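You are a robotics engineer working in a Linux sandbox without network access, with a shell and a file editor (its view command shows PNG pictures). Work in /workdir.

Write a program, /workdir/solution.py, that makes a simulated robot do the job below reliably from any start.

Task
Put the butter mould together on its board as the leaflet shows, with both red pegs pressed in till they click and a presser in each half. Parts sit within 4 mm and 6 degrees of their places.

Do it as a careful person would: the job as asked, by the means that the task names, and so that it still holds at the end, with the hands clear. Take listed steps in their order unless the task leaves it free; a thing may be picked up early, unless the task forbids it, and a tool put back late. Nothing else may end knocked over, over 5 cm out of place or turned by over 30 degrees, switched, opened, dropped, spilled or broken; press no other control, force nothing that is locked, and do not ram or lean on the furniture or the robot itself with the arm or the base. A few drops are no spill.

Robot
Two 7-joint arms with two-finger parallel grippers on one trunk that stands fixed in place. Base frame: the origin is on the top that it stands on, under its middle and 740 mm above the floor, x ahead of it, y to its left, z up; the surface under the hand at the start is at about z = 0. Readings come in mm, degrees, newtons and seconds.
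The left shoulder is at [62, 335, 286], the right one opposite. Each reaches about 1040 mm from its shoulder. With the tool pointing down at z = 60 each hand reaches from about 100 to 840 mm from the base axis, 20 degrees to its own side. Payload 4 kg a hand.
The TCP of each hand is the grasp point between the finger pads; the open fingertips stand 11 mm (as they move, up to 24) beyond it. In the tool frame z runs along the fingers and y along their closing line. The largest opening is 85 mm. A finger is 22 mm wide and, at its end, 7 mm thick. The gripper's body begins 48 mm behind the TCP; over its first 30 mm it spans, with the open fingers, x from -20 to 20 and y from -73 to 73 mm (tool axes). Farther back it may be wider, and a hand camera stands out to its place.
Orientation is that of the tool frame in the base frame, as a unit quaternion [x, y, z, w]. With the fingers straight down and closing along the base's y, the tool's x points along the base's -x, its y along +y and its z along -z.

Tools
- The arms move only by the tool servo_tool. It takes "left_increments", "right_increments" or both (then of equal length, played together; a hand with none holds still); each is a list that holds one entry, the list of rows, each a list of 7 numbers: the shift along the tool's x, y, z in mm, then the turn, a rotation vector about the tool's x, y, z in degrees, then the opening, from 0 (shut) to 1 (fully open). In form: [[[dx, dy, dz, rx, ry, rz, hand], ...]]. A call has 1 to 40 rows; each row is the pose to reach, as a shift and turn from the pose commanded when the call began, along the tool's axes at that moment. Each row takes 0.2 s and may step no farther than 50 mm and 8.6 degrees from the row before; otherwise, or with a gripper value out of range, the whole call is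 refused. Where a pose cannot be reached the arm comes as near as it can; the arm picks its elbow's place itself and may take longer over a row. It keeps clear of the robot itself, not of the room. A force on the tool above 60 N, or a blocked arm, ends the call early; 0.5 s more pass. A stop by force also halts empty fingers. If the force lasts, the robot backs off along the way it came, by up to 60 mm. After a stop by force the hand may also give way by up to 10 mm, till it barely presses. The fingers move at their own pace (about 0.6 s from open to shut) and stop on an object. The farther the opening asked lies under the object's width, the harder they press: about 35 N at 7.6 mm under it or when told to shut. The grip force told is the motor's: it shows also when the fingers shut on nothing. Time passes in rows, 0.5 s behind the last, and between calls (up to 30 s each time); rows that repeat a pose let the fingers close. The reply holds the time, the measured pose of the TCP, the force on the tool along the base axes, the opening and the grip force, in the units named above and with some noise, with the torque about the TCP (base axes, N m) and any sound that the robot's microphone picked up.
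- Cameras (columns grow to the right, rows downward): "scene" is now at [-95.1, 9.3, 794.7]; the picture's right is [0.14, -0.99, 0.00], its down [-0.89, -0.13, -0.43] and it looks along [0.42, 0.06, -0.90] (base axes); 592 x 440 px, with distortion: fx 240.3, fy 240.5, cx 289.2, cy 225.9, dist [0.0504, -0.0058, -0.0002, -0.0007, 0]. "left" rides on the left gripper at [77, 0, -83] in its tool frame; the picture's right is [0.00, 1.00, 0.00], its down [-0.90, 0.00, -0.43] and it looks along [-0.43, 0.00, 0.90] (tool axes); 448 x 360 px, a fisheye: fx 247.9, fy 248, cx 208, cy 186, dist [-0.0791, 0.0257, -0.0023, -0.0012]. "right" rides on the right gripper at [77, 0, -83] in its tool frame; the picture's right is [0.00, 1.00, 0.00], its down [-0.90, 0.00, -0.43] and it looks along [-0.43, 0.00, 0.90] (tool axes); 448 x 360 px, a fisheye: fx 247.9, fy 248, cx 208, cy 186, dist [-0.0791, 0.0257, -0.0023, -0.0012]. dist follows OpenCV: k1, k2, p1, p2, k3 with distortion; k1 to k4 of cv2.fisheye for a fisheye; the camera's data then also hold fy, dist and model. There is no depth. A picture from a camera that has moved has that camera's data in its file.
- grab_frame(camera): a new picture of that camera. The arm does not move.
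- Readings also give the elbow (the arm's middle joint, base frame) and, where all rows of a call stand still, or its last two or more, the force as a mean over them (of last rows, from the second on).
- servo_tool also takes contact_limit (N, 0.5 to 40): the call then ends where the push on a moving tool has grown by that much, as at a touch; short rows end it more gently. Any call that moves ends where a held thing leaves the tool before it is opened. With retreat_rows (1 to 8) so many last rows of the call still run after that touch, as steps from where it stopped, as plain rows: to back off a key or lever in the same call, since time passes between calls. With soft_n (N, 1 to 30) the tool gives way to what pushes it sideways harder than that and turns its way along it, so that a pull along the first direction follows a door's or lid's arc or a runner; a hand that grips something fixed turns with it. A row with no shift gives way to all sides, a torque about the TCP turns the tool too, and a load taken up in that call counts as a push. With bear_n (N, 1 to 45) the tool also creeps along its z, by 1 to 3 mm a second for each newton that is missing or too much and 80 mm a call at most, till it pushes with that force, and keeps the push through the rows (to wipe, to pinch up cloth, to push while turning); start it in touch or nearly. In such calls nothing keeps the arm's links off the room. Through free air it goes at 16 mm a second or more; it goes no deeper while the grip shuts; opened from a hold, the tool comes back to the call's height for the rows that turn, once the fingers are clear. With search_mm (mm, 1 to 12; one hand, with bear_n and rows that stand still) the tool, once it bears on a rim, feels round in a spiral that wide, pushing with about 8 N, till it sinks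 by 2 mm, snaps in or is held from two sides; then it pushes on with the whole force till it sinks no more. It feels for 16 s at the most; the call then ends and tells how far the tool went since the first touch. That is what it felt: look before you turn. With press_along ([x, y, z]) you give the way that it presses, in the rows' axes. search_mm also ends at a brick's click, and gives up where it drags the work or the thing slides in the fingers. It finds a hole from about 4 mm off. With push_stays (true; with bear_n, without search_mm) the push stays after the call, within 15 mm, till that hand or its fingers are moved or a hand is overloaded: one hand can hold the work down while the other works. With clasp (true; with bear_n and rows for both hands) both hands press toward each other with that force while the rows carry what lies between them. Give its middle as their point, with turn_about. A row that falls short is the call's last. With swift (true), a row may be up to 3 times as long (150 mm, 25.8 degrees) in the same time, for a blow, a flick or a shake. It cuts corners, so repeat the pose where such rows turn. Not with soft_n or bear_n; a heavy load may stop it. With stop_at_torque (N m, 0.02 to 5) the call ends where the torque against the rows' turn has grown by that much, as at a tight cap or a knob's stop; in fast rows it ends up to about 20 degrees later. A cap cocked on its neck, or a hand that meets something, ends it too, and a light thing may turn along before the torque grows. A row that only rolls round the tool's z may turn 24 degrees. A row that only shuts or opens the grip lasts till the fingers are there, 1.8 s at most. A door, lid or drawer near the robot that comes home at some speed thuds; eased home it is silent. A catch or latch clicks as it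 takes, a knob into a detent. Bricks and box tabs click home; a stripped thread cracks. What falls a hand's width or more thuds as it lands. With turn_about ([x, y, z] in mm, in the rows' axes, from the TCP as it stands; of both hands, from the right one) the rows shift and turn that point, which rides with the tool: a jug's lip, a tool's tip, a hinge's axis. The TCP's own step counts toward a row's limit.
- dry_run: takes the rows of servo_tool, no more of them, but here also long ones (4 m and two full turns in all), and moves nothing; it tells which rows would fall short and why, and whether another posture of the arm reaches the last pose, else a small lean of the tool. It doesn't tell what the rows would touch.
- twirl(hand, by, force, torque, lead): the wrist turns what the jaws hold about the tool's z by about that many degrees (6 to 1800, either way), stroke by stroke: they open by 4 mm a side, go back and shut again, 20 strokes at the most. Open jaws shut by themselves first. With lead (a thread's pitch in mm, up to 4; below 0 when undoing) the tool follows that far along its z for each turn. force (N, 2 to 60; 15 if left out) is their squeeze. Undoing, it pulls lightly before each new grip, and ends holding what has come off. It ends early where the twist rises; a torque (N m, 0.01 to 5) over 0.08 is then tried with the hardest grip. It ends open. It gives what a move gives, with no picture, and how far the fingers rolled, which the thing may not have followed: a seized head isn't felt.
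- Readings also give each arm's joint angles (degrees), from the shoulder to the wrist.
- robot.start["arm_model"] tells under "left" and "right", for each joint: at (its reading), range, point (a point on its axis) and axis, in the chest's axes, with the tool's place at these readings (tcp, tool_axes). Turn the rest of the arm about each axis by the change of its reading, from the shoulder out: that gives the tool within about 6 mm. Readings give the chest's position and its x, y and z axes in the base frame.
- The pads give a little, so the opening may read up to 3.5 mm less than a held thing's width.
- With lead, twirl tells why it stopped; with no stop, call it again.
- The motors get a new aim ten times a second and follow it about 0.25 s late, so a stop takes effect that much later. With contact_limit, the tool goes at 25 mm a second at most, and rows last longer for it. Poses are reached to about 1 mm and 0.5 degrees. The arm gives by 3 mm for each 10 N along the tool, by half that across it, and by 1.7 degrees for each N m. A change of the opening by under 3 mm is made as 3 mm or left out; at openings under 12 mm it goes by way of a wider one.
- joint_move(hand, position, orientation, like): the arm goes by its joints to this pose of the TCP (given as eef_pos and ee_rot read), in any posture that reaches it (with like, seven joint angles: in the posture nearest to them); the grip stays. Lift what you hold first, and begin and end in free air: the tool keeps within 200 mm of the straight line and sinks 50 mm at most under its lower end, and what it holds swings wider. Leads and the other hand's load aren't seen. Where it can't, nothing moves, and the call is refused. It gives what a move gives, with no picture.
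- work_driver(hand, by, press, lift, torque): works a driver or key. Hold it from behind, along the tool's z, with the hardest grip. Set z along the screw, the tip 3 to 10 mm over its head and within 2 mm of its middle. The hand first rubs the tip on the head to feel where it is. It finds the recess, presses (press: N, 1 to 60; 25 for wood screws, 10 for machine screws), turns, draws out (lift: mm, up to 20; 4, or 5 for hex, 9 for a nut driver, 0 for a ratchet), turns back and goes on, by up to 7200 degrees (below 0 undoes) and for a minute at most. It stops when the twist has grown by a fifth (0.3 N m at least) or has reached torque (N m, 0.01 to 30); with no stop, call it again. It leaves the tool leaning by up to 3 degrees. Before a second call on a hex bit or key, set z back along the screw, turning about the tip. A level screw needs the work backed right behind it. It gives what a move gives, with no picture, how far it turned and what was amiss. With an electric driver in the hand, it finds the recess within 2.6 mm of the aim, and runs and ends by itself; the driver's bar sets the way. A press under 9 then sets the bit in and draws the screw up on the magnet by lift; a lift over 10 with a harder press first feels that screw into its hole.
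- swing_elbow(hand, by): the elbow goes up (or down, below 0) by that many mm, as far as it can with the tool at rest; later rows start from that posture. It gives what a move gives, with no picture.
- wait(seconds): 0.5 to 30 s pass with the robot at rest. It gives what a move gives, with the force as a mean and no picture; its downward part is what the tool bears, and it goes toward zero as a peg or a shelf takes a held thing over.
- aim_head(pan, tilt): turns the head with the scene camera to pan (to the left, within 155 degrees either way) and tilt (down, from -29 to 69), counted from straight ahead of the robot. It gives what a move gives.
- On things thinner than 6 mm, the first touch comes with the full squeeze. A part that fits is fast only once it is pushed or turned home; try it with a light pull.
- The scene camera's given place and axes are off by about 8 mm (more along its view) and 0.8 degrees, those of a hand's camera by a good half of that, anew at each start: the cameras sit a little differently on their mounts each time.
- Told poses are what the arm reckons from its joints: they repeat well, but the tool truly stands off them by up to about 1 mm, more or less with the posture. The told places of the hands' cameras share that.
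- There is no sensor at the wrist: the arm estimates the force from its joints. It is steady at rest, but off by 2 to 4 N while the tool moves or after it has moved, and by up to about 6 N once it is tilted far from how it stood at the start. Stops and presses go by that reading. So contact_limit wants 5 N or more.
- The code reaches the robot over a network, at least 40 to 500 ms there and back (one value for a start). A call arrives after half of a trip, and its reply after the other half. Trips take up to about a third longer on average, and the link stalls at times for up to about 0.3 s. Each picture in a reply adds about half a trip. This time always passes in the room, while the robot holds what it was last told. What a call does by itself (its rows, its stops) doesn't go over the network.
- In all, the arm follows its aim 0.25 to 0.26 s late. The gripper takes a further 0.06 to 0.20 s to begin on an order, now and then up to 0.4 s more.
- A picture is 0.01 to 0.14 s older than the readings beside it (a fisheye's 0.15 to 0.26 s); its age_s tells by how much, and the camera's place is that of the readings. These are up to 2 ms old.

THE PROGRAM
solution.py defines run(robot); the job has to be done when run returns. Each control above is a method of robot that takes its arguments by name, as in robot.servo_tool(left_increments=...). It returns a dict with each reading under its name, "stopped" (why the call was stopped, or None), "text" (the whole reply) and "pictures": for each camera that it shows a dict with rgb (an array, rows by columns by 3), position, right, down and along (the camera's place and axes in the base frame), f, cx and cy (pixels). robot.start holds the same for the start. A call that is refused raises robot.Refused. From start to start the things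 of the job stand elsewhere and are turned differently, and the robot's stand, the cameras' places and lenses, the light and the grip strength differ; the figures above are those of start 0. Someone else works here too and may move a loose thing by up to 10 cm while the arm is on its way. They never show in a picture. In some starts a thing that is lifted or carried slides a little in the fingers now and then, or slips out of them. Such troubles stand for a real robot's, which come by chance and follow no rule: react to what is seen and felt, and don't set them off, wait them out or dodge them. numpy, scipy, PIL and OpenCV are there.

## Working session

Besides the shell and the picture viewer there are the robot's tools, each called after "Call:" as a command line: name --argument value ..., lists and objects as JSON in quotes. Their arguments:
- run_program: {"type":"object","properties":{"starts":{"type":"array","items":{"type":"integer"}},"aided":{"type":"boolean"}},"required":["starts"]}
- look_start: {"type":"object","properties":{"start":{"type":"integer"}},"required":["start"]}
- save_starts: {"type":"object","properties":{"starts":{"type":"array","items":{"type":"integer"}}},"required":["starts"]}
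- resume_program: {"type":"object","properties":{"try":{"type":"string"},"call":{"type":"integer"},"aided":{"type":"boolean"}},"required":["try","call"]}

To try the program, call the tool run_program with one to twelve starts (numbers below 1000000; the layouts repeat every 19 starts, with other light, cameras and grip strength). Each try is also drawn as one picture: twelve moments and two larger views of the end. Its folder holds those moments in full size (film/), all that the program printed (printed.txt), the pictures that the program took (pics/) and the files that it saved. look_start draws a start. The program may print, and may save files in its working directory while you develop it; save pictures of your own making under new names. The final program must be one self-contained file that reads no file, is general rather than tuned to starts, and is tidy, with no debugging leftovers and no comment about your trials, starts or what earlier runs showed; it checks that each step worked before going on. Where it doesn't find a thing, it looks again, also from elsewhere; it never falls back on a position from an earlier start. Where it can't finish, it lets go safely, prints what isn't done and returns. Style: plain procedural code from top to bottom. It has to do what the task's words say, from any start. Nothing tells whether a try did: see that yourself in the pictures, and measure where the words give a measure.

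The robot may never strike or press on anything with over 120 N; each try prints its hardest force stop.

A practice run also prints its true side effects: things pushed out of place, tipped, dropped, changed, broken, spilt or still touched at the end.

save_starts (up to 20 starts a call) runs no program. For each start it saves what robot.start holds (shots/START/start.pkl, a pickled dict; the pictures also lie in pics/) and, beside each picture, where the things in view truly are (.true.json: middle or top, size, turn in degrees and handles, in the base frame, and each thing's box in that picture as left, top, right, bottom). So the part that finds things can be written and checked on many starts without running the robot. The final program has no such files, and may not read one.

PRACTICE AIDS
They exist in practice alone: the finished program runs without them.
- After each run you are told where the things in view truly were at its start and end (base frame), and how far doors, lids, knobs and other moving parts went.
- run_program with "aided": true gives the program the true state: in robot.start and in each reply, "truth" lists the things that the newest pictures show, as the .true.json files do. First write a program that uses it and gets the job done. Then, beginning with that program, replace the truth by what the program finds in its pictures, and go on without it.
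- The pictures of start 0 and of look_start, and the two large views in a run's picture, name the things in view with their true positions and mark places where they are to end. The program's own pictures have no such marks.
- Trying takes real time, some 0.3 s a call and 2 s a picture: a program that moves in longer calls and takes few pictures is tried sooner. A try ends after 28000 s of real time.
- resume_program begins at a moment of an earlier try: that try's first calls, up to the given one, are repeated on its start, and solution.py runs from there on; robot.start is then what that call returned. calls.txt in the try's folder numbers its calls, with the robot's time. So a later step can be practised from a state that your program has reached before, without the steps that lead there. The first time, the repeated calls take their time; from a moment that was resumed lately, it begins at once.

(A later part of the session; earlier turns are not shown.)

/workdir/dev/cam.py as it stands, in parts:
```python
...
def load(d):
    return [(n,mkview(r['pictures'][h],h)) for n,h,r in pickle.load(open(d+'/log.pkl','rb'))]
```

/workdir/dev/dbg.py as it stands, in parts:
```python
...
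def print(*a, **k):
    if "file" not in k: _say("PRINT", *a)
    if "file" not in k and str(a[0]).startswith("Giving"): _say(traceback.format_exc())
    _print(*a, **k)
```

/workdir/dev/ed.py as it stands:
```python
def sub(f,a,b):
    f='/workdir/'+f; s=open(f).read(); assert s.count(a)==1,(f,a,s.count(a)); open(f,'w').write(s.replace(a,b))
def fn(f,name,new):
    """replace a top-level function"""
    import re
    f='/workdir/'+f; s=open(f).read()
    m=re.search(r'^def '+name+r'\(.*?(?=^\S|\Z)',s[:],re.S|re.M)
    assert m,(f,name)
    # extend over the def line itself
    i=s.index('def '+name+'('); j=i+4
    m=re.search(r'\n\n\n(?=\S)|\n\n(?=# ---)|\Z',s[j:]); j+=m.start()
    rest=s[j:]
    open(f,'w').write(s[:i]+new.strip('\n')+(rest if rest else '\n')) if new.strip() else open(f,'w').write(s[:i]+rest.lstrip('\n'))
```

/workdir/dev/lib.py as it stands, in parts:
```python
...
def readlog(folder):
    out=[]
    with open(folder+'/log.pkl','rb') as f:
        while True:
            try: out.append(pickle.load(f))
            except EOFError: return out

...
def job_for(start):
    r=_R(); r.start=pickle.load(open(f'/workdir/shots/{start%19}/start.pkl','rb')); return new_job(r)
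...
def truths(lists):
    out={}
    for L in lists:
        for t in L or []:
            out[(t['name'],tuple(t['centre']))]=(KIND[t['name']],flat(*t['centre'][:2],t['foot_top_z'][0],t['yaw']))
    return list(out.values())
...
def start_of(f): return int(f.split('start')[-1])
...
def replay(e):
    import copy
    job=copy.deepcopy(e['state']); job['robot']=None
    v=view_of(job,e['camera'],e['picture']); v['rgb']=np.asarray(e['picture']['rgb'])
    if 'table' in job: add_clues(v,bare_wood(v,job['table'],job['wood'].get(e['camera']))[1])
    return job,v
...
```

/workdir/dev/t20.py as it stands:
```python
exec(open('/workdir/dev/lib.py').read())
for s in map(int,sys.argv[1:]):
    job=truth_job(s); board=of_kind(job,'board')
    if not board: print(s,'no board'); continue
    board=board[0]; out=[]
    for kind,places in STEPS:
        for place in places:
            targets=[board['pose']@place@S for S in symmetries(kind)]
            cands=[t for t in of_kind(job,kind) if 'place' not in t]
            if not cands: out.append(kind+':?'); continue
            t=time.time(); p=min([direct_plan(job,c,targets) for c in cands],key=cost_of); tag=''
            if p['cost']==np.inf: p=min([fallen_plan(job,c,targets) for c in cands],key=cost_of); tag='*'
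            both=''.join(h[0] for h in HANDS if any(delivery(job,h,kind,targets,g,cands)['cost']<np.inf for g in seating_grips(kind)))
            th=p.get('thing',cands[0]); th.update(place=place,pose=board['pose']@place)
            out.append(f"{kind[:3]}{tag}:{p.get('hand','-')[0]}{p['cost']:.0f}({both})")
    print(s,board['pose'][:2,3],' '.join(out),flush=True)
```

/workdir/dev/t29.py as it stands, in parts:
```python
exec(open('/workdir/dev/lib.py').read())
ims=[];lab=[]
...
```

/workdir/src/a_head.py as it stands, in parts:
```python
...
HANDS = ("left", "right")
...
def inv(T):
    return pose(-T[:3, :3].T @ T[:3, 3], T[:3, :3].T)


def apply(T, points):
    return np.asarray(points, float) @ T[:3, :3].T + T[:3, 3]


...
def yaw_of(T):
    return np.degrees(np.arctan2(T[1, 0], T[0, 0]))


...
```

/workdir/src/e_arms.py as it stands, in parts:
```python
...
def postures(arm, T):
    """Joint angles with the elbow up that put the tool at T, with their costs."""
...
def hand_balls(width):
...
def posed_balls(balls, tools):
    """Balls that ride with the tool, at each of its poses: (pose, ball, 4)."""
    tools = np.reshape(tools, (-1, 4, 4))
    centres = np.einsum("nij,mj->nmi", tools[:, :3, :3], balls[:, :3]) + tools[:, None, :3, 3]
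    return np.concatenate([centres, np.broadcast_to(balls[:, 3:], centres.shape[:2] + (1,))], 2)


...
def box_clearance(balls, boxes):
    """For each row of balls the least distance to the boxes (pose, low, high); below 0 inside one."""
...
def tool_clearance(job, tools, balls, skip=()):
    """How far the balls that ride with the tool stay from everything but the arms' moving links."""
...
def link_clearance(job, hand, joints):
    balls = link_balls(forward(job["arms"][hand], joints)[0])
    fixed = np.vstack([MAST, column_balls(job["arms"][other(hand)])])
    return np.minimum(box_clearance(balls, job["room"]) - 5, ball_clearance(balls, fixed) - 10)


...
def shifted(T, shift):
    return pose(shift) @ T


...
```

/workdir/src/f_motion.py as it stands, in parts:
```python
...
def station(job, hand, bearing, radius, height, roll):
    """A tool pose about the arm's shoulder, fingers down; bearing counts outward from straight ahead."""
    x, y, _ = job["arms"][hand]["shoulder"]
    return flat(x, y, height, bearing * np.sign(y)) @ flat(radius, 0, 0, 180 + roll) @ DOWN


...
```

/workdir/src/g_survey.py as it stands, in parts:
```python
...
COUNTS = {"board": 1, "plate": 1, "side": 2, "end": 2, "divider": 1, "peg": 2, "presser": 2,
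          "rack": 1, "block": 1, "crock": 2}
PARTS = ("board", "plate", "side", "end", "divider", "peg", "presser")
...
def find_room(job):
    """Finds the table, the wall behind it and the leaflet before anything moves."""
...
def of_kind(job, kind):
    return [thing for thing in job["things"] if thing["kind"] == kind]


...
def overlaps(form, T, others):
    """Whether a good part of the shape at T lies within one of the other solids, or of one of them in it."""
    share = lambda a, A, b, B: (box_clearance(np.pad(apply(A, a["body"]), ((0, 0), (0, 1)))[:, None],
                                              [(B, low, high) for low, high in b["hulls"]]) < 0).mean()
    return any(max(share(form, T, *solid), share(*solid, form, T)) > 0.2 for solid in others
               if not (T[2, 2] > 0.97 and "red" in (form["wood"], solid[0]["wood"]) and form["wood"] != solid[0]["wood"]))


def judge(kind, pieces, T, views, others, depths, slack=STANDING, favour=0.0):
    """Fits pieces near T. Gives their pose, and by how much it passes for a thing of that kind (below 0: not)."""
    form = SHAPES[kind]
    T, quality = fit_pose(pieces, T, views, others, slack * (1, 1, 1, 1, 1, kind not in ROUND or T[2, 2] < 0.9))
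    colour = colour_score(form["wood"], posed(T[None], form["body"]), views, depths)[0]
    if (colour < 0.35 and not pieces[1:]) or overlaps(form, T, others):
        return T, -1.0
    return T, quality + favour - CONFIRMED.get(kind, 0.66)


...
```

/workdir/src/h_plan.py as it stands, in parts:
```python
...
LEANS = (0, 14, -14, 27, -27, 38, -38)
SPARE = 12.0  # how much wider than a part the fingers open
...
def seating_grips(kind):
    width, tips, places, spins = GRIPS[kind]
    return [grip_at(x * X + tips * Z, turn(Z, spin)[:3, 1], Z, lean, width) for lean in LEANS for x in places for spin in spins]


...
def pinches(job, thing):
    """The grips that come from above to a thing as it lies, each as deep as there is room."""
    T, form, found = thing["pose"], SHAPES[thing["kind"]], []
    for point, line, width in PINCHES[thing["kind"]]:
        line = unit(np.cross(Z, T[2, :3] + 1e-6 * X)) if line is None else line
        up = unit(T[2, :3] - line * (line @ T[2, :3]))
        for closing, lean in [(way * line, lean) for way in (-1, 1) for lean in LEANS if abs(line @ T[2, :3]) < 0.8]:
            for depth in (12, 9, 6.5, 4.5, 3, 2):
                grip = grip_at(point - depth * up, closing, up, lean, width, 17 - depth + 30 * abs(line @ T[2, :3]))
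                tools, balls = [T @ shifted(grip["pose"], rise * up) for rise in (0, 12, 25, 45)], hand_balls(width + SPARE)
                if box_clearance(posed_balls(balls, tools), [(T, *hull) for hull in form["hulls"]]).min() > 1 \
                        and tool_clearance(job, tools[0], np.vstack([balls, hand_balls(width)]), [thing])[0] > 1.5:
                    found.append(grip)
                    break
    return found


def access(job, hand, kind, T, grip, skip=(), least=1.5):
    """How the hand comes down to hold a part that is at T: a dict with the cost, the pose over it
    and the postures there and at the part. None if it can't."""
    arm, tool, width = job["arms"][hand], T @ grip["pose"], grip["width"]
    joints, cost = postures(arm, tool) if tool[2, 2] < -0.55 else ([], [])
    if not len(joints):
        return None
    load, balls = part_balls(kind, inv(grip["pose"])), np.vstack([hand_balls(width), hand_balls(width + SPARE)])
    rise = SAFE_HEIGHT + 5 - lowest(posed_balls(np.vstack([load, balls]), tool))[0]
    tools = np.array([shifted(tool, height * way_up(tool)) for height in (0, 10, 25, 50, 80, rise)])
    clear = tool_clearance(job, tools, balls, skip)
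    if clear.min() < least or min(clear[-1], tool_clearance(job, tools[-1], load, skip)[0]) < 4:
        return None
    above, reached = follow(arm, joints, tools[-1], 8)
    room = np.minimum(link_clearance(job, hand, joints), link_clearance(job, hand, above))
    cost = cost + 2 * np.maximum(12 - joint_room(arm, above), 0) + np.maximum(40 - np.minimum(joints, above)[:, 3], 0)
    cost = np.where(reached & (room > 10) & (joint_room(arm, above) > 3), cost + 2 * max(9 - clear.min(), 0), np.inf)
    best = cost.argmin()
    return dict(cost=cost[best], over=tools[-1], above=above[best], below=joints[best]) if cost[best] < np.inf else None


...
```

View /workdir/dev/m.png

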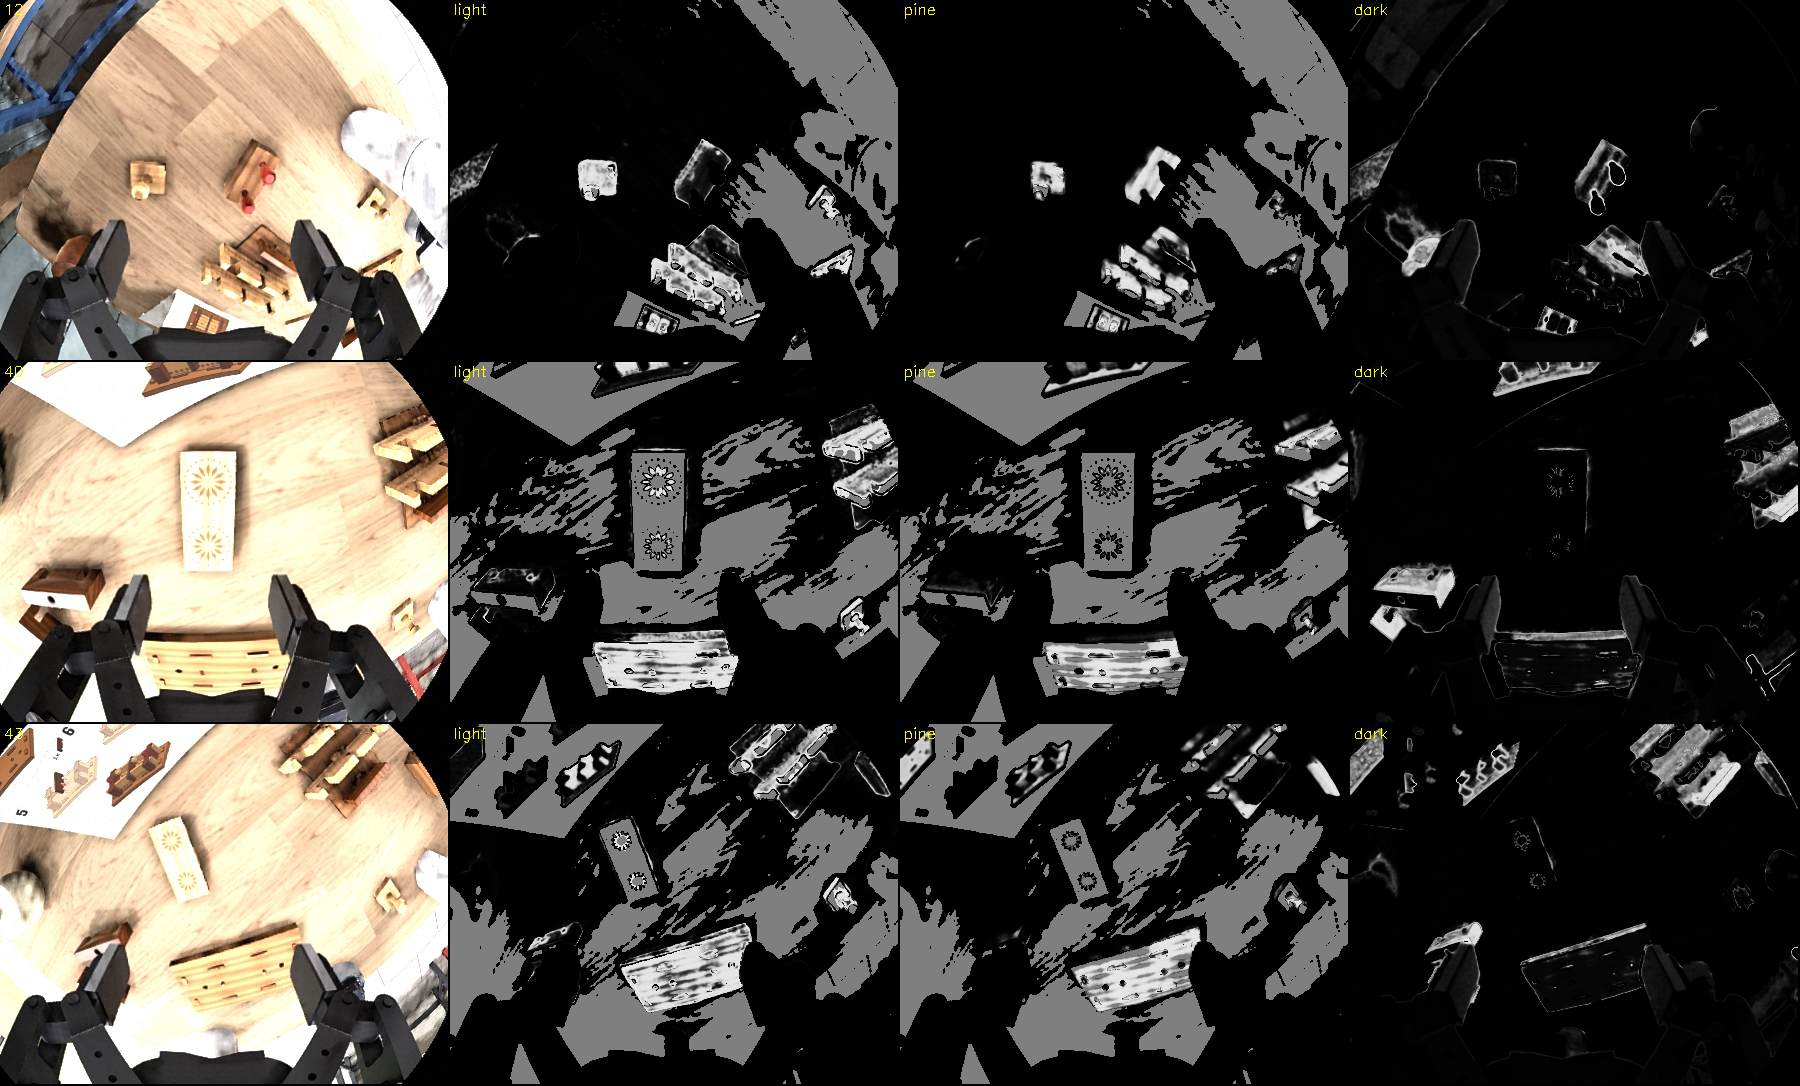

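```bash
cd /workdir; cat > /tmp/e1.py <<'EOF'
exec(open('/workdir/dev/ed.py').read())
sub('src/g_survey.py','''    if (colour < 0.35 and not pieces[1:]) or overlaps(form, T, others):''','''    if (colour < 0.35 and quality < 0.85 and not pieces[1:]) or overlaps(form, T, others):''')
EOF
python3 /tmp/e1.py; cat > dev/t30.py <<'EOF'
exec(open('/workdir/dev/lib.py').read())
e=readlog('/workdir/runs/021_start15')[-1]
job,v=replay(e)
for t in job['things']: print(t['kind'],t['pose'][:3,3],round(yaw_of(t['pose'])),'place' in t)
print(job['arms']['left']['points'],job['arms']['left']['limits'],job['arms']['left']['shoulder'])
print([ (T[:3,3],yaw_of(T)) for T,l,h in job['room']])
th=[t for t in of_kind(job,'end') if 'place' not in t][0]
for g in seating_grips('end')+pinches(job,th):
  tool=th['pose']@g['pose']
  out=[]
  for hand in HANDS:
    arm=job['arms'][hand]; heights=arm["points"][:, 2]
    upper, fore = heights[3] - heights[1], heights[5] - heights[3]
    tw=tool[:3,3]-tool[:3,2]*(heights[7]-heights[5])-arm['shoulder']; bend=(tw@tw-upper**2-fore**2)/(2*upper*fore)
    j,c=postures(arm,tool)
    balls=np.vstack([hand_balls(g['width']), hand_balls(g['width'] + SPARE)])
    cl=tool_clearance(job,np.array([shifted(tool,h*Z) for h in (0,10,25,50,80,130)]),balls,[th])
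    out.append(f"{hand[0]} bend {bend:.2f} n {len(j)} lc {link_clearance(job,hand,j).max().round() if len(j) else ''} {'OK' if access(job,hand,'end',th['pose'],g,[th]) else ''}")
  print(g['width'],g['pose'][:3,3].round(),tool[:3,2].round(2),tool[:3,0].round(1),cl.round(),out)
EOF
python3 dev/t30.py | cut -c1-200
```

```text
crock [ 575.52 -268.82    0.58] 0 False
peg [ 335.52 -183.71    5.43] 0 False
peg [ 292.53 -207.55    5.34] 0 False
block [ 313.75 -195.06   -0.41] 119 False
presser [ 458.92 -236.85   -0.12] 111 False
presser [ 140.2  -222.46   -0.58] 50 False
board [243.73 246.8   -0.66] 93 False
divider [133.24 -14.78   6.63] 102 False
rack [188.12  -2.91  -1.46] 102 False
plate [243.71 246.78  19.34] -87 True
side [275.66 248.42  19.37] 93 True
side [211.75 245.14  19.3 ] 93 True
end [247.56 171.68  19.25] 3 True
[[  59.9   330.    157.5 ]
 [  59.91  335.36  285.8 ]
 [  59.9   341.71  496.18]
 [  59.9   335.4   706.59]
 [  59.9   329.02  915.04]
 [  59.94  328.82 1020.98]
 [  59.88  328.73 1188.38]
 [  59.85  328.82 1330.48]] [[-175.  175.]
 [-126.  126.]
 [-175.  175.]
 [   2.  145.]
 [-175.  175.]
 [-117.  117.]
 [-175.  175.]] [ 59.9 330.  285.8]
[(array([489.33, 268.24,   2.79]), np.float64(-89.61387340071292)), (array([287.16, 165.04,   0.  ]), np.float64(1.0)), (array([287.16, 165.04,   0.  ]), np.float64(1.0)), (array([287.16, 165.04,   0.Traceback (most recent call last):
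  File "/workdir/dev/t30.py", line 7, in <module>
    th=[t for t in of_kind(job,'end') if 'place' not in t][0]
       ~~~~~~~~~~~~~~~~~~~~~~~~~~~~~~~~~~~~~~~~~~~~~~~~~~~^^^
IndexError: list index out of range
```

```bash
cd /workdir; grep -n "quality < 0.85" src/g_survey.py; python3 - <<'EOF'
s=open('dev/t30.py').read()
s=s.replace("e=readlog('/workdir/runs/021_start15')[-1]","e=[e for e in readlog('/workdir/runs/021_start15') if sum(t['kind']=='end' for t in e['state']['things'])==2][-1]").replace("for t in job['things']: print","for t in of_kind(job,'end'): print").replace("print(job['arms']['left']['points']","#")
open('dev/t30.py','w').write(s)
EOF
python3 dev/t30.py | cut -c1-200
```

```text
117:    if (colour < 0.35 and quality < 0.85 and not pieces[1:]) or overlaps(form, T, others):
end [ 73.27 437.51   0.13] 54 False
end [247.63 172.1   20.19] 3 False
[(array([489.33, 268.24,   2.79]), np.float64(-89.61387340071292)), (array([287.16, 165.04,   0.  ]), np.float64(1.0)), (array([287.16, 165.04,   0.  ]), np.float64(1.0)), (array([287.16, 165.04,   0.
22.0 [ 0.  0. 53.] [-0.    0.01 -1.  ] [-0.6 -0.8 -0. ] [-43. -44. -44. -53. -61. -48.] ['l bend -0.98 n 0 lc  ', 'r bend 1.20 n 0 lc  ']
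22.0 [ 0.  0. 53.] [-0.    0.01 -1.  ] [0.6 0.8 0. ] [-13. -11. -11.  -9. -13. -23.] ['l bend -0.98 n 0 lc  ', 'r bend 1.20 n 0 lc  ']
22.0 [ 3.  0. 55.] [-0.15 -0.19 -0.97] [-0.6 -0.8  0.2] [-17. -16. -17. -21. -26. -33.] ['l bend -0.90 n 0 lc  ', 'r bend 1.58 n 0 lc  ']
22.0 [-3.  0. 55.] [ 0.14  0.2  -0.97] [0.6 0.8 0.2] [-60. -58. -52. -50. -44. -40.] ['l bend -1.01 n 0 lc  ', 'r bend 0.85 n 7 lc -41.0 ']
22.0 [-3.  0. 55.] [ 0.14  0.2  -0.97] [-0.6 -0.8 -0.2] [-66. -66. -65. -61. -80. -64.] ['l bend -1.01 n 0 lc  ', 'r bend 0.85 n 7 lc -41.0 ']
22.0 [ 3. -0. 55.] [-0.15 -0.19 -0.97] [ 0.6  0.8 -0.2] [15. 14. 15. 15.  6. -3.] ['l bend -0.90 n 0 lc  ', 'r bend 1.58 n 0 lc  ']
22.0 [ 5.  0. 55.] [-0.27 -0.36 -0.89] [-0.5 -0.7  0.5] [ 6.  5.  5.  3. -9. -9.] ['l bend -0.81 n 0 lc  ', 'r bend 1.95 n 0 lc  ']
22.0 [-5.  0. 55.] [ 0.26  0.37 -0.89] [0.5 0.7 0.5] [-64. -64. -62. -66. -63. -54.] ['l bend -1.02 n 0 lc  ', 'r bend 0.57 n 7 lc -43.0 ']
22.0 [-5.  0. 55.] [ 0.26  0.37 -0.89] [-0.5 -0.7 -0.5] [-64. -64. -62. -66. -63. -67.] ['l bend -1.02 n 0 lc  ', 'r bend 0.57 n 7 lc -43.0 ']
22.0 [ 5. -0. 55.] [-0.27 -0.36 -0.89] [ 0.5  0.7 -0.5] [28. 28. 28. 29. 29. 20.] ['l bend -0.81 n 0 lc  ', 'r bend 1.95 n 0 lc  ']
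22.0 [ 7.  0. 55.] [-0.37 -0.49 -0.79] [-0.5 -0.6  0.6] [27. 27. 27. 22. 12. 14.] ['l bend -0.71 n 6 lc 295.0 ', 'r bend 2.26 n 0 lc  ']
22.0 [-7.  0. 55.] [ 0.36  0.5  -0.79] [0.5 0.6 0.6] [-46. -48. -47. -58. -65. -63.] ['l bend -0.99 n 0 lc  ', 'r bend 0.39 n 7 lc -12.0 ']
22.0 [-7.  0. 55.] [ 0.36  0.5  -0.79] [-0.5 -0.6 -0.6] [-46. -48. -47. -50. -59. -63.] ['l bend -0.99 n 0 lc  ', 'r bend 0.39 n 7 lc -12.0 ']
22.0 [ 7. -0. 55.] [-0.37 -0.49 -0.79] [ 0.5  0.6 -0.6] [27. 28. 27. 28. 28. 28.] ['l bend -0.71 n 7 lc 295.0 ', 'r bend 2.26 n 0 lc  ']
22 [45.  0. 27.] [-0.  0. -1.] [ 0.6  0.8 -0. ] [ 3. 13. 28. 30. 30. 14.] ['l bend -0.95 n 0 lc  ', 'r bend 1.41 n 0 lc  ']
22 [48.  0. 29.] [-0.15 -0.19 -0.97] [ 0.6  0.8 -0.2] [ 4. 14. 29. 54. 53. 40.] ['l bend -0.85 n 0 lc  ', 'r bend 1.82 n 0 lc  ']
22 [50.  0. 29.] [-0.27 -0.36 -0.89] [ 0.5  0.7 -0.5] [ 4. 14. 29. 54. 71. 64.] ['l bend -0.72 n 7 lc 295.0 ', 'r bend 2.22 n 0 lc  ']
22 [52.  0. 29.] [-0.37 -0.49 -0.79] [ 0.5  0.6 -0.6] [ 4. 14. 29. 54. 71. 71.] ['l bend -0.60 n 7 lc 295.0 ', 'r bend 2.55 n 0 lc  ']
22 [48.  0. 29.] [-0.15 -0.19 -0.97] [-0.6 -0.8  0.2] [ 4. 14. 18. 17. 17.  1.] ['l bend -0.85 n 0 lc  ', 'r bend 1.82 n 0 lc  ']
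22 [50.  0. 29.] [-0.27 -0.36 -0.89] [-0.5 -0.7  0.5] [ 4. 14. 29. 45. 37. 27.] ['l bend -0.72 n 6 lc 295.0 ', 'r bend 2.22 n 0 lc  ']
22 [52.  0. 29.] [-0.37 -0.49 -0.79] [-0.5 -0.6  0.6] [ 4. 14. 29. 54. 59. 52.] ['l bend -0.60 n 6 lc 295.0 ', 'r bend 2.55 n 0 lc  ']
22 [45.  0. 56.] [-0.  0. -1.] [ 0.6  0.8 -0. ] [29. 30. 30. 30. 19. 13.] ['l bend -0.94 n 0 lc  ', 'r bend 1.42 n 0 lc  ']
22 [48.  0. 58.] [-0.15 -0.19 -0.97] [ 0.6  0.8 -0.2] [33. 43. 55. 53. 44. 38.] ['l bend -0.83 n 0 lc  ', 'r bend 1.84 n 0 lc  ']
22 [50.  0. 58.] [-0.27 -0.36 -0.89] [ 0.5  0.7 -0.5] [33. 43. 58. 71. 68. 62.] ['l bend -0.72 n 7 lc 295.0 ', 'r bend 2.23 n 0 lc  ']
22 [52.  0. 58.] [-0.37 -0.49 -0.79] [ 0.5  0.6 -0.6] [33. 43. 58. 71. 71. 71.] ['l bend -0.60 n 7 lc 295.0 ', 'r bend 2.55 n 0 lc  ']
22 [48.  0. 58.] [-0.15 -0.19 -0.97] [-0.6 -0.8  0.2] [18. 18. 17. 17.  5.  2.] ['l bend -0.83 n 0 lc  ', 'r bend 1.84 n 0 lc  ']
22 [50.  0. 58.] [-0.27 -0.36 -0.89] [-0.5 -0.7  0.5] [33. 43. 45. 37. 29. 30.] ['l bend -0.72 n 6 lc 295.0 ', 'r bend 2.23 n 0 lc  ']
22 [52.  0. 58.] [-0.37 -0.49 -0.79] [-0.5 -0.6  0.6] [33. 43. 58. 59. 53. 55.] ['l bend -0.60 n 6 lc 295.0 ', 'r bend 2.55 n 0 lc  ']
22 [ 3.  0. 29.] [-0.15 -0.19 -0.97] [ 0.6  0.8 -0.2] [ 4. 14. 15. 16. 16.  1.] ['l bend -0.91 n 0 lc  ', 'r bend 1.58 n 0 lc  ']
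22 [ 5.  0. 29.] [-0.27 -0.36 -0.89] [ 0.5  0.7 -0.5] [ 4. 14. 28. 28. 28. 22.] ['l bend -0.81 n 0 lc  ', 'r bend 1.95 n 0 lc  ']
22 [ 7.  0. 29.] [-0.37 -0.49 -0.79] [ 0.5  0.6 -0.6] [ 4. 14. 27. 28. 28. 28.] ['l bend -0.71 n 7 lc 295.0 ', 'r bend 2.27 n 0 lc  ']
22 [ 5.  0. 29.] [-0.27 -0.36 -0.89] [-0.5 -0.7  0.5] [  4.   5.   6.   6.   1. -12.] ['l bend -0.81 n 0 lc  ', 'r bend 1.95 n 0 lc  ']
22 [ 7.  0. 29.] [-0.37 -0.49 -0.79] [-0.5 -0.6  0.6] [ 4. 14. 27. 28. 20. 11.] ['l bend -0.71 n 6 lc 295.0 ', 'r bend 2.27 n 0 lc  ']
```

```bash
cd /workdir; grep -E "survey |relocate.*end|PRINT" runs/021_start15/trace.txt | cut -c1-700 | head -8; grep -h '"thick end board"' -A3 shots/15/pics/*.true.json | head -20; ls runs/*/log.pkl | tr '\n' ' '; df -h /workdir | tail -1
```

```text
[37] survey crock[ 576. -269.    1.    0.    0.] peg[ 336. -184.    5.   -0.    0.] peg[ 293. -208.    5.    0.    0.] plate[309. 488.  -0.  54.   0.] end[174. 603.  -0. 119.   0.] end[ 73. 438.   0.  54.   0.] block[ 314. -195.   -0.  119.    0.] presser[ 459. -237.   -0.  111.    0.] presser[ 140. -222.   -1.   50.    0.] side[234.   7.   7. 101.   0.] board[244. 247.  -1.  92.   1.] side[183.  -4.   7. 101.   0.] divider[133. -15.   7. 102.   0.] rack[188.  -3.  -1. 102.   0.] (299.9s)
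[47] PRINT Trouble: the left arm didn't get there (stopped in row 7 (left hand): the held thing left the tool; the commanded pose is now the measured one).
[64] relocate end True [174.  603.   -0.3 119.1   0.1] q[0.72] (0.7s)
[82] PRINT Trouble: the board isn't where it was.
[166] relocate end True [175.1 602.8  -0.7 118.6   0.2] q[0.78] (0.1s)
[169] relocate end True [175.9 602.9  -0.4 118.5   0.5] q[0.82] (0.1s)
[187] PRINT Trouble: no hand can take the end.
[210] PRINT Trouble: no hand can take the end.
{"time_s": 0.0, "things": [{"name": "mould board", "centre": [245.0, 247.0, 14.0], "size": [240.0, 140.0, 27.0], "yaw": -87.0, "tilt": 0, "foot_top_z": [0.0, 27.0], "box": [-36, -64, 111, 71]}, {"name": "carved plate", "centre": [310.0, 489.0, 8.0], "size": [125.0, 51.0, 15.0], "yaw": -126.0, "tilt": 0, "foot_top_z": [0.0, 15.0], "box": [86, -44, 202, 43]}, {"name": "long side board", "centre": [184.0, -3.0, 36.0], "size": [200.0, 12.0, 56.0], "yaw": -79.0, "tilt": 0, "foot_top_z": [8.0, 64.0]}, {"name": "butter presser", "centre": [141.0, -222.0, 34.0], "size": [57.0, 50.0, 68.0], "yaw": 51.0, "tilt": 0, "foot_top_z": [0.0, 68.0]}, {"name": "long side board", "centre": [235.0, 8.0, 36.0], "size": [200.0, 12.0, 56.0], "yaw": -79.0, "tilt": 0, "foot_top_z": [8.0, 64.0]}, {"name": "thick end board", "centre": [175.0, 604.0, 28.0], "size": [108.0, 22.0, 56.0], "yaw": -61.0, "tilt": 0, "foot_top_z": [0.0, 56.0], "box": [197, -76, 259, -57]}, {"name": "butter presser", "centre": [461.0, -237.0, 34.0], "size": [57.0, 50.0, 68.0], "yaw": -70.0, "tilt": 0, "foot_top_z": [0.0, 68.0]}, {"name": "thin divider", "centre": [133.0, -13.0, 28.0], "size": [108.0, 10.0, 41.0], "yaw": -79.0, "tilt": 0, "foot_top_z": [8.0, 49.0]}, {"name": "locking peg", "centre": [293.0, -207.0, 50.0],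 "size": [18.0, 18.0, 88.0], "yaw": -61.0, "tilt": 0, "foot_top_z": [6.0, 94.0]}, {"name": "locking peg", "centre": [337.0, -182.0, 50.0], "size": [18.0, 18.0, 88.0], "yaw": -61.0, "tilt": 0, "foot_top_z": [6.0, 94.0]}, {"name": "butter crock", "centre": [570.0, 570.0, 59.0], "size": [116.0, 116.0, 118.0], "yaw": -90.0, "tilt": 0, "foot_top_z": [0.0, 118.0], "box": [164, 141, 265, 248]}, {"name": "cream crock", "centre": [570.0, -270.0, 59.0], "size": [116.0, 116.0, 118.0], "yaw": -90.0, "tilt": 0, "foot_top_z": [0.0, 118.0]}, {"name": "peg block", "centre": [315.0, -195.0, 23.0], "size": [40.0, 90.0, 46.0], "yaw": -61.0, "tilt": 0, "foot_top_z": [0.0, 46.0]}, {"name": "leaflet", "centre": [587.0, 266.0, 133.0], "size": [420.0, 193.0, 265.0], "yaw": -89.0, "tilt": 0, "foot_top_z": [0.0, 265.0], "box": [-53, 118, 171, 389]}]}
--
{"time_s": 0.0, "things": [{"name": "mould board", "centre": [245.0, 247.0, 14.0], "size": [240.0, 140.0, 27.0], "yaw": -87.0, "tilt": 0, "foot_top_z": [0.0, 27.0], "box": [421, 21, 454, 77]}, {"name": "carved plate", "centre": [310.0, 489.0, 8.0], "size": [125.0, 51.0, 15.0], "yaw": -126.0, "tilt": 0, "foot_top_z": [0.0, 15.0]}, {"name": "long side board", "centre": [184.0, -3.0, 36.0], "size": [200.0, 12.0, 56.0], "yaw": -79.0, "tilt": 0, "foot_top_z": [8.0, 64.0], "box": [341, -52, 428, 12]}, {"name": "butter presser", "centre": [141.0, -222.0, 34.0], "size": [57.0, 50.0, 68.0], "yaw": 51.0, "tilt": 0, "foot_top_z": [0.0, 68.0], "box": [269, -71, 303, -56]}, {"name": "long side board", "centre": [235.0, 8.0, 36.0], "size": [200.0, 12.0, 56.0], "yaw": -79.0, "tilt": 0, "foot_top_z": [8.0, 64.0], "box": [344, -40, 442, 43]}, {"name": "thick end board", "centre": [175.0, 604.0, 28.0], "size": [108.0, 22.0, 56.0], "yaw": -61.0, "tilt": 0, "foot_top_z":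 [0.0, 56.0]}, {"name": "butter presser", "centre": [461.0, -237.0, 34.0], "size": [57.0, 50.0, 68.0], "yaw": -70.0, "tilt": 0, "foot_top_z": [0.0, 68.0], "box": [254, 82, 307, 135]}, {"name": "thin divider", "centre": [133.0, -13.0, 28.0], "size": [108.0, 10.0, 41.0], "yaw": -79.0, "tilt": 0, "foot_top_z": [8.0, 49.0]}, {"name": "locking peg", "centre": [293.0, -207.0, 50.0], "size": [18.0, 18.0, 88.0], "yaw": -61.0, "tilt": 0, "foot_top_z": [6.0, 94.0], "box": [299, -33, 344, 3]}, {"name": "locking peg", "centre": [337.0, -182.0, 50.0], "size": [18.0, 18.0, 88.0], "yaw": -61.0, "tilt": 0, "foot_top_z": [6.0, 94.0], "box": [321, 3, 362, 37]}, {"name": "butter crock", "centre": [570.0, 570.0, 59.0], "size": [116.0, 116.0, 118.0], "yaw": -90.0, "tilt": 0, "foot_top_z": [0.0, 118.0]}, {"name": "cream crock", "centre": [570.0, -270.0, 59.0], "size": [116.0, 116.0, 118.0], "yaw": -90.0, "tilt": 0, "foot_top_z": [0.0, 118.0], "box": [215, 148, 310, 254]}, {"name": "peg block", "centre": [315.0, -195.0, 23.0], "size": [40.0, 90.0, 46.0], "yaw": -61.0, "tilt": 0, "foot_top_z": [0.0, 46.0], "box": [274, -33, 354, 55]}, {"name": "leaflet", "centre": [587.0, 266.0, 133.0], "size": [420.0, 193.0, 265.0], "yaw": -89.0, "tilt": 0, "foot_top_z": [0.0, 265.0], "box": [375, 136, 469, 305]}]}
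--
{"time_s": 0.0, "things": [{"name": "mould board", "centre": [245.0, 247.0, 14.0], "size": [240.0, 140.0, 27.0], "yaw": -87.0, "tilt": 0, "foot_top_z": [0.0, 27.0], "box": [222, 199, 298, 252]}, {"name": "carved plate", "centre": [310.0, 489.0, 8.0], "size": [125.0, 51.0, 15.0], "yaw": -126.0, "tilt": 0, "foot_top_z": [0.0, 15.0], "box": [197, 176, 224, 207]}, {"name": "long side board", "centre": [184.0, -3.0, 36.0], "size": [200.0, 12.0, 56.0], "yaw": -79.0, "tilt": 0, "foot_top_z": [8.0, 64.0], "box": [292, 251, 356, 270]}, {"name": "butter presser", "centre": [141.0, -222.0, 34.0], "size": [57.0, 50.0, 68.0], "yaw": 51.0, "tilt": 0, "foot_top_z": [0.0, 68.0], "box": [373, 288, 398, 313]}, {"name": "long side board", "centre": [235.0, 8.0, 36.0], "size": [200.0, 12.0, 56.0], "yaw": -79.0, "tilt": 0, "foot_top_z": [8.0, 64.0], "box": [295, 237, 357, 255]}, {"name": "thick end board", "centre": [175.0, 604.0, 28.0], "size": [108.0, 22.0, 56.0], "yaw": -61.0, "tilt": 0, "foot_top_z": [0.0, 56.0], "box": [141, 200, 178, 213]}, {"name": "butter presser", "centre": [461.0, -237.0, 34.0], "size": [57.0, 50.0, 68.0], "yaw": -70.0, "tilt": 0, "foot_top_z": [0.0, 68.0], "box": [395, 207, 416, 224]}, {"name": "thin divider", "centre": [133.0, -13.0, 28.0], "size": [108.0, 10.0, 41.0], "yaw": -79.0, "tilt": 0, "foot_top_z": [8.0, 49.0], "box": [303, 271, 339, 283]}, {"name": "locking peg", "centre": [293.0, -207.0, 50.0], "size": [18.0, 18.0, 88.0], "yaw": -61.0, "tilt": 0, "foot_top_z": [6.0, 94.0], "box": [392, 243, 402, 253]}, {"name": "locking peg", "centre": [337.0, -182.0, 50.0], "size": [18.0, 18.0, 88.0], "yaw": -61.0, "tilt": 0, "foot_top_z": [6.0, 94.0], "box": [386, 229, 396, 239]}, {"name": "butter crock", "centre": [570.0, 570.0, 59.0], "size": [116.0, 116.0, 118.0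], "yaw": -90.0, "tilt": 0, "foot_top_z": [0.0, 118.0], "box": [203, 112, 235, 149]}, {"name": "cream crock", "centre": [570.0, -270.0, 59.0], "size": [116.0, 116.0, 118.0], "yaw": -90.0, "tilt": 0, "foot_top_z": [0.0, 118.0], "box": [405, 170, 448, 208]}, {"name": "peg block", "centre": [315.0, -195.0, 23.0], "size": [40.0, 90.0, 46.0], "yaw": -61.0, "tilt": 0, "foot_top_z": [0.0, 46.0], "box": [376, 231, 401, 263]}, {"name": "leaflet", "centre": [587.0, 266.0, 133.0], "size": [420.0, 193.0, 265.0], "yaw": -89.0, "tilt": 0, "foot_top_z": [0.0, 265.0], "box": [233, 75, 357, 189]}]}
runs/003_start0/log.pkl runs/004_start0/log.pkl runs/005_start0/log.pkl runs/006_start0/log.pkl runs/006_start1/log.pkl runs/006_start5/log.pkl runs/007_start21/log.pkl runs/007_start22/log.pkl runs/007_start23/log.pkl runs/007_start25/log.pkl runs/007_start26/log.pkl runs/007_start27/log.pkl runs/007_start29/log.pkl runs/007_start9/log.pkl runs/008_start2/log.pkl runs/009_start2/log.pkl runs/009_start3/log.pkl runs/009_start4/log.pkl runs/010_start3/log.pkl runs/010_start6/log.pkl runs/011_start2/log.pkl runs/011_start7/log.pkl runs/015_start2/log.pkl runs/015_start5/log.pkl runs/016_start0/log.pkl runs/016_start3/log.pkl runs/016_start8/log.pkl runs/020_start3/log.pkl runs/020_start5/log.pkl runs/020_start6/log.pkl runs/020_start7/log.pkl runs/021_start10/log.pkl runs/021_start11/log.pkl runs/021_start12/log.pkl runs/021_start13/log.pkl runs/021_start14/log.pkl runs/021_start15/log.pkl runs/021_start16/log.pkl runs/021_start17/log.pkl runs/021_start18/log.pkl runs/021_start9/log.pkl /dev/vda        252G  2.9G   79G   4% /
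```

```bash
cd /workdir; cat > /tmp/e1.py <<'EOF'
exec(open('/workdir/dev/ed.py').read())
sub('src/h_plan.py','''    if clear.min() < least or min(clear[-1], tool_clearance(job, tools[-1], load, skip)[0]) < 4:''','''    if clear.min() < least or clear[-1] < 4 or tool_clearance(job, tools[-1], load, skip)[0] < -10:''')
sub('src/h_plan.py','''        for closing, lean in [(way * line, lean) for way in (-1, 1) for lean in LEANS if abs(line @ T[2, :3]) < 0.8]:''',
'''        leans = LEANS + (50, -50) if abs(line @ T[2, :3]) < 0.8 else ()
        for closing, lean in [(way * line, lean) for way in (-1, 1) for lean in leans]:''')
EOF
python3 /tmp/e1.py; cat > dev/layouts.py <<'EOF'
exec(open('/workdir/dev/lib.py').read())
# the true things of each layout, gathered from all logs
out={}
for s in range(19):
    ls=[json.load(open(f))['things'] for f in glob.glob(f'/workdir/shots/{s}/pics/*.true.json')]
    def full(ls):
        ks=[k for k,T in truths(ls)]; return all(ks.count(k)>=COUNTS[k] for k in PARTS)
    for f in sorted(glob.glob('/workdir/runs/*/log.pkl')):
        f=f[:-8]
        if start_of(f)%19==s and not full(ls):
            for e in readlog(f):
                if 'stack' in e and 'visit_station' not in e['stack']: break
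                ls.append(e['truth'])
    tr=[]
    for k,T in truths(ls):
        if not any(k==k2 and np.linalg.norm((T-T2)[:3,3])<10 for k2,T2 in tr): tr.append((k,T))
    out[s]=tr; ks=[k for k,T in tr]; print(s,{k:ks.count(k) for k in COUNTS if ks.count(k)!=COUNTS[k]},flush=True)
pickle.dump(out,open('/workdir/dev/layouts.pkl','wb'))
EOF
python3 dev/layouts.py
```

```text
0 {'crock': 1}
1 {'crock': 0}
2 {'crock': 1}
3 {'crock': 1}
4 {'rack': 0, 'crock': 1}
5 {'crock': 1}
6 {'crock': 1}
7 {'crock': 1}
8 {'rack': 0, 'crock': 1}
9 {'crock': 1}
10 {'crock': 1}
11 {'crock': 1}
12 {'crock': 1}
13 {'crock': 1}
14 {'rack': 0, 'crock': 1}
15 {'crock': 1}
16 {'crock': 1}
17 {'crock': 1}
18 {'rack': 0, 'crock': 1}
```

```bash
cd /workdir; cat >> dev/lib.py <<'EOF'
def layout_job(s):
    job=job_for(s); tr=pickle.load(open('/workdir/dev/layouts.pkl','rb'))[s%19]; c=f'/workdir/dev/room{s%19}.pkl'
    import os
    if os.path.exists(c): job['table'],job['room']=pickle.load(open(c,'rb'))
    else: find_room(job); pickle.dump((job['table'],job['room']),open(c,'wb'))
    job['things']=[dict(kind='crock' if k=='jar' else k,pose=T) for k,T in tr if k!='leaflet']
    return job
EOF
sed -i 's/job=truth_job(s)/job=layout_job(s)/' dev/t20.py
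(python3 dev/t20.py 0 1 2 3 4 5 6 7 8 9 > /tmp/a.txt &  python3 dev/t20.py 10 11 12 13 14 15 16 17 18 > /tmp/b.txt; wait); cat /tmp/a.txt /tmp/b.txt
```

```text
0 [184. 118.] pla:r27(lr) sid:r0(lr) sid:r0(lr) end:l3(lr) end:l73(lr) div:r10(lr) peg:l21(lr) peg:l26(lr) pre:r3(lr) pre:l13(lr)
1 [303. 385.] pla:l35(l) sid:l12(l) sid:l24(l) end:l1(lr) end:l33(lr) div:r24(lr) peg:l12(lr) peg:l29(lr) pre:l3(lr) pre:r38(lr)
2 [177.  97.] pla:r27(lr) sid:l9(lr) sid:l2(lr) end:r13(lr) end:l2(lr) div:l19(lr) peg:r21(lr) peg:r29(lr) pre:r3(lr) pre:l3(lr)
3 [226. 210.] pla:r27(lr) sid:r8(lr) sid:l16(lr) end:r9(lr) end:l13(lr) div:l24(lr) peg:r13(lr) peg:r21(lr) pre:r2(lr) pre:l23(lr)
4 [206. 155.] pla:r27(lr) sid:l11(lr) sid:l13(lr) end:r1(lr) end:l12(lr) div:l21(lr) peg:r12(lr) peg:r19(lr) pre:r3(lr) pre:r3(lr)
5 [252. -68.] pla*:-inf(lr) sid:l6(lr) sid:l12(lr) end:r0(lr) end:l1(lr) div:r43(lr) peg:r12(lr) peg:r13(lr) pre:r4(lr) pre:r4(lr)
6 [222. 225.] pla:r27(lr) sid:r5(lr) sid:l18(lr) end:l23(lr) end:l13(lr) div:l29(lr) peg:l30(lr) peg:r45(lr) pre:r3(lr) pre:r17(lr)
7 [222.   1.] pla:l27(lr) sid:r1(lr) sid:l4(lr) end:r1(lr) end:r14(lr) div:l20(lr) peg:r21(lr) peg:r21(lr) pre:r3(lr) pre:r3(lr)
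8 [185.  58.] pla:r27(lr) sid:l1(lr) sid:l3(lr) end:l1(lr) end:l13(lr) div:l17(lr) peg:r12(lr) peg:r21(lr) pre:r3(lr) pre:r3(lr)
9 [268. 284.] pla:r34(lr) sid:r1(lr) sid:r0(lr) end:l12(l) end:l21(lr) div:r10(lr) peg:l21(lr) peg:l21(lr) pre:r13(lr) pre:r16(lr)
10 [224. 250.] pla:r27(lr) sid:r3(lr) sid:r1(lr) end:l26(lr) end:r34(lr) div:r23(lr) peg:l30(lr) peg:l30(lr) pre:r3(lr) pre:r20(lr)
11 [278. 250.] pla:l34(lr) sid:r2(lr) sid:r2(lr) end:l2(lr) end:l49(lr) div:r8(lr) peg:l12(lr) peg:l30(lr) pre:r4(lr) pre:r13(lr)
12 [196. 135.] pla:r27(lr) sid:r0(lr) sid:r0(lr) end:r13(lr) end:l5(lr) div:l18(lr) peg:r21(lr) peg:r24(lr) pre:r3(lr) pre:l11(lr)
13 [223. -43.] pla:r27(lr) sid:r7(lr) sid:r13(lr) end:r1(lr) end:r16(lr) div:r29(lr) peg:r21(lr) peg:r21(lr) pre:l3(lr) pre:r3(lr)
14 [178.  97.] pla:r27(lr) sid:l10(lr) sid:l4(lr) end:r22(lr) end:l30(lr) div:l14(lr) peg:r22(lr) peg:r29(lr) pre:r3(lr) pre:r9(lr)
15 [245. 247.] pla:l46(lr) sid:r0(lr) sid:r0(lr) end:l24(lr) end:l44(lr) div:l27(lr) peg:r21(lr) peg:r19(lr) pre:r3(lr) pre:l17(lr)
16 [218. 201.] pla:r28(lr) sid:r1(lr) sid:r12(lr) end:r19(lr) end:l50(lr) div:r26(lr) peg:r21(lr) peg:l21(lr) pre:r4(lr) pre:r25(lr)
17 [193. 133.] pla:r27(lr) sid:l9(lr) sid:l11(lr) end:l19(lr) end:l26(lr) div:l19(lr) peg:l21(lr) peg:l30(lr) pre:r3(lr) pre:r13(lr)
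18 [156. 125.] pla:r27(lr) sid:r11(lr) sid:l16(lr) end:r17(lr) end:l12(lr) div:l24(lr) peg:r21(lr) peg:l21(lr) pre:r3(lr) pre:r3(lr)
```

```bash
cd /workdir; cat > dev/t31.py <<'EOF'
exec(open('/workdir/dev/lib.py').read())
s=5
job=layout_job(s); tr=pickle.load(open('/workdir/dev/layouts.pkl','rb'))[s]
print([ (k,T[:3,3],yaw_of(T)) for k,T in tr if k in('leaflet','plate','board')]); L=job['room'][0][0]; print(L[:3,3],yaw_of(L))
th=of_kind(job,'plate')[0]; print(apply(inv(L),apply(th['pose'],[(x,y,0) for x in(-62,62) for y in(-25,25)])))
for box in (((-223, -12, -8), (223, 178, 308)),((-215, -3, -8), (215, 178, 305))):
  job['room'][0]=(L,*box)
  for g in seating_grips('plate'):
    tool=th['pose']@g['pose']; balls=np.vstack([hand_balls(g['width']), hand_balls(g['width'] + SPARE)])
    tools=np.array([shifted(tool,h*Z) for h in (0,10,25,50,80,130)])
    print(tool[:3,2].round(2),tool[:3,0].round(1),tool_clearance(job,tools,balls,[th]).round(),box_clearance(posed_balls(balls,tools),job['room'][:1]).round(),[bool(access(job,h,'plate',th['pose'],g,[th])) for h in HANDS])
  print(len(pinches(job,th)))
EOF
python3 dev/t31.py; grep -E "direct_plan plate|fallen_plan" runs/020_start5/trace.txt
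```

```text
[('board', array([252., -68.,   0.]), np.float64(-40.0)), ('plate', array([ 485., -276.,    0.]), np.float64(86.0)), ('leaflet', array([ 635., -117.,    0.]), np.float64(-91.0))]
[ 532.05 -112.73    3.  ] -92.0
[[227.65 -15.12 -11.07]
 [225.9  -59.65 -33.76]
 [103.72 -11.27  -9.11]
 [101.98 -55.79 -31.79]]
[ 0.  0. -1.] [-0.1 -1.   0. ] [-9. -5.  2. 13. 27. 50.] [-9. -5.  2. 13. 27. 50.] [False, False]
[ 0.  0. -1.] [0.1 1.  0. ] [-9. -5.  2. 13. 27. 50.] [-9. -5.  2. 13. 27. 50.] [False, False]
[-0.02 -0.24 -0.97] [-0.1 -1.   0.2] [-10.  -5.   2.  13.  27.  49.] [-10.  -5.   2.  13.  27.  49.] [False, False]
[ 0.02  0.24 -0.97] [0.1 1.  0.2] [-9. -4.  3. 14. 28. 50.] [-9. -4.  3. 14. 28. 50.] [False, False]
[ 0.02  0.24 -0.97] [-0.1 -1.  -0.2] [-9. -4.  3. 14. 28. 50.] [-9. -4.  3. 14. 28. 50.] [False, False]
[-0.02 -0.24 -0.97] [ 0.1  1.  -0.2] [-10.  -5.   2.  13.  27.  49.] [-10.  -5.   2.  13.  27.  49.] [False, False]
[-0.03 -0.45 -0.89] [-0.1 -0.9  0.5] [-12.  -7.  -0.  11.  25.  48.] [-12.  -7.  -0.  11.  25.  48.] [False, False]
[ 0.03  0.45 -0.89] [0.1 0.9 0.5] [-10.  -5.   1.  13.  26.  49.] [-10.  -5.   1.  13.  26.  49.] [False, False]
[ 0.03  0.45 -0.89] [-0.1 -0.9 -0.5] [-10.  -5.   1.  13.  26.  49.] [-10.  -5.   1.  13.  26.  49.] [False, False]
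[-0.03 -0.45 -0.89] [ 0.1  0.9 -0.5] [-12.  -7.  -0.  11.  25.  48.] [-12.  -7.  -0.  11.  25.  48.] [False, False]
[-0.04 -0.61 -0.79] [-0.1 -0.8  0.6] [-14.  -9.  -3.   9.  22.  45.] [-14.  -9.  -3.   9.  22.  45.] [False, False]
[ 0.04  0.61 -0.79] [0.1 0.8 0.6] [-12.  -7.  -1.  11.  24.  47.] [-12.  -7.  -1.  11.  24.  47.] [False, False]
[ 0.04  0.61 -0.79] [-0.1 -0.8 -0.6] [-12.  -7.  -1.  11.  24.  47.] [-12.  -7.  -1.  11.  24.  47.] [False, False]
[-0.04 -0.61 -0.79] [ 0.1  0.8 -0.6] [-14.  -9.  -3.   9.  22.  45.] [-14.  -9.  -3.   9.  22.  45.] [False, False]
0
[ 0.  0. -1.] [-0.1 -1.   0. ] [-0.  4. 11. 22. 36. 59.] [-0.  4. 11. 22. 36. 59.] [False, False]
[ 0.  0. -1.] [0.1 1.  0. ] [-0.  4. 11. 22. 36. 59.] [-0.  4. 11. 22. 36. 59.] [False, False]
[-0.02 -0.24 -0.97] [-0.1 -1.   0.2] [-1.  4. 11. 22. 36. 58.] [-1.  4. 11. 22. 36. 58.] [False, False]
[ 0.02  0.24 -0.97] [0.1 1.  0.2] [ 0.  5. 12. 23. 37. 59.] [ 0.  5. 12. 23. 37. 59.] [False, False]
[ 0.02  0.24 -0.97] [-0.1 -1.  -0.2] [ 0.  5. 12. 23. 37. 59.] [ 0.  5. 12. 23. 37. 59.] [False, False]
[-0.02 -0.24 -0.97] [ 0.1  1.  -0.2] [-1.  4. 11. 22. 36. 58.] [-1.  4. 11. 22. 36. 58.] [False, False]
[-0.03 -0.45 -0.89] [-0.1 -0.9  0.5] [-3.  2.  9. 20. 34. 57.] [-3.  2.  9. 20. 34. 57.] [False, False]
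[ 0.03  0.45 -0.89] [0.1 0.9 0.5] [-1.  4. 10. 22. 35. 58.] [-1.  4. 10. 22. 35. 58.] [False, False]
[ 0.03  0.45 -0.89] [-0.1 -0.9 -0.5] [-1.  4. 10. 22. 35. 58.] [-1.  4. 10. 22. 35. 58.] [False, False]
[-0.03 -0.45 -0.89] [ 0.1  0.9 -0.5] [-3.  2.  9. 20. 34. 57.] [-3.  2.  9. 20. 34. 57.] [False, False]
[-0.04 -0.61 -0.79] [-0.1 -0.8  0.6] [-5. -0.  6. 18. 31. 54.] [-5. -0.  6. 18. 31. 54.] [False, False]
[ 0.04  0.61 -0.79] [0.1 0.8 0.6] [-3.  2.  8. 20. 33. 56.] [-3.  2.  8. 20. 33. 56.] [False, False]
[ 0.04  0.61 -0.79] [-0.1 -0.8 -0.6] [-3.  2.  8. 20. 33. 56.] [-3.  2.  8. 20. 33. 56.] [False, False]
[-0.04 -0.61 -0.79] [ 0.1  0.8 -0.6] [-5. -0.  6. 18. 31. 54.] [-5. -0.  6. 18. 31. 54.] [False, False]
22
[37] direct_plan plate right tilt 0 cost 29 w51.0 at [ 0.   0.  23.1] (0.5s)
```

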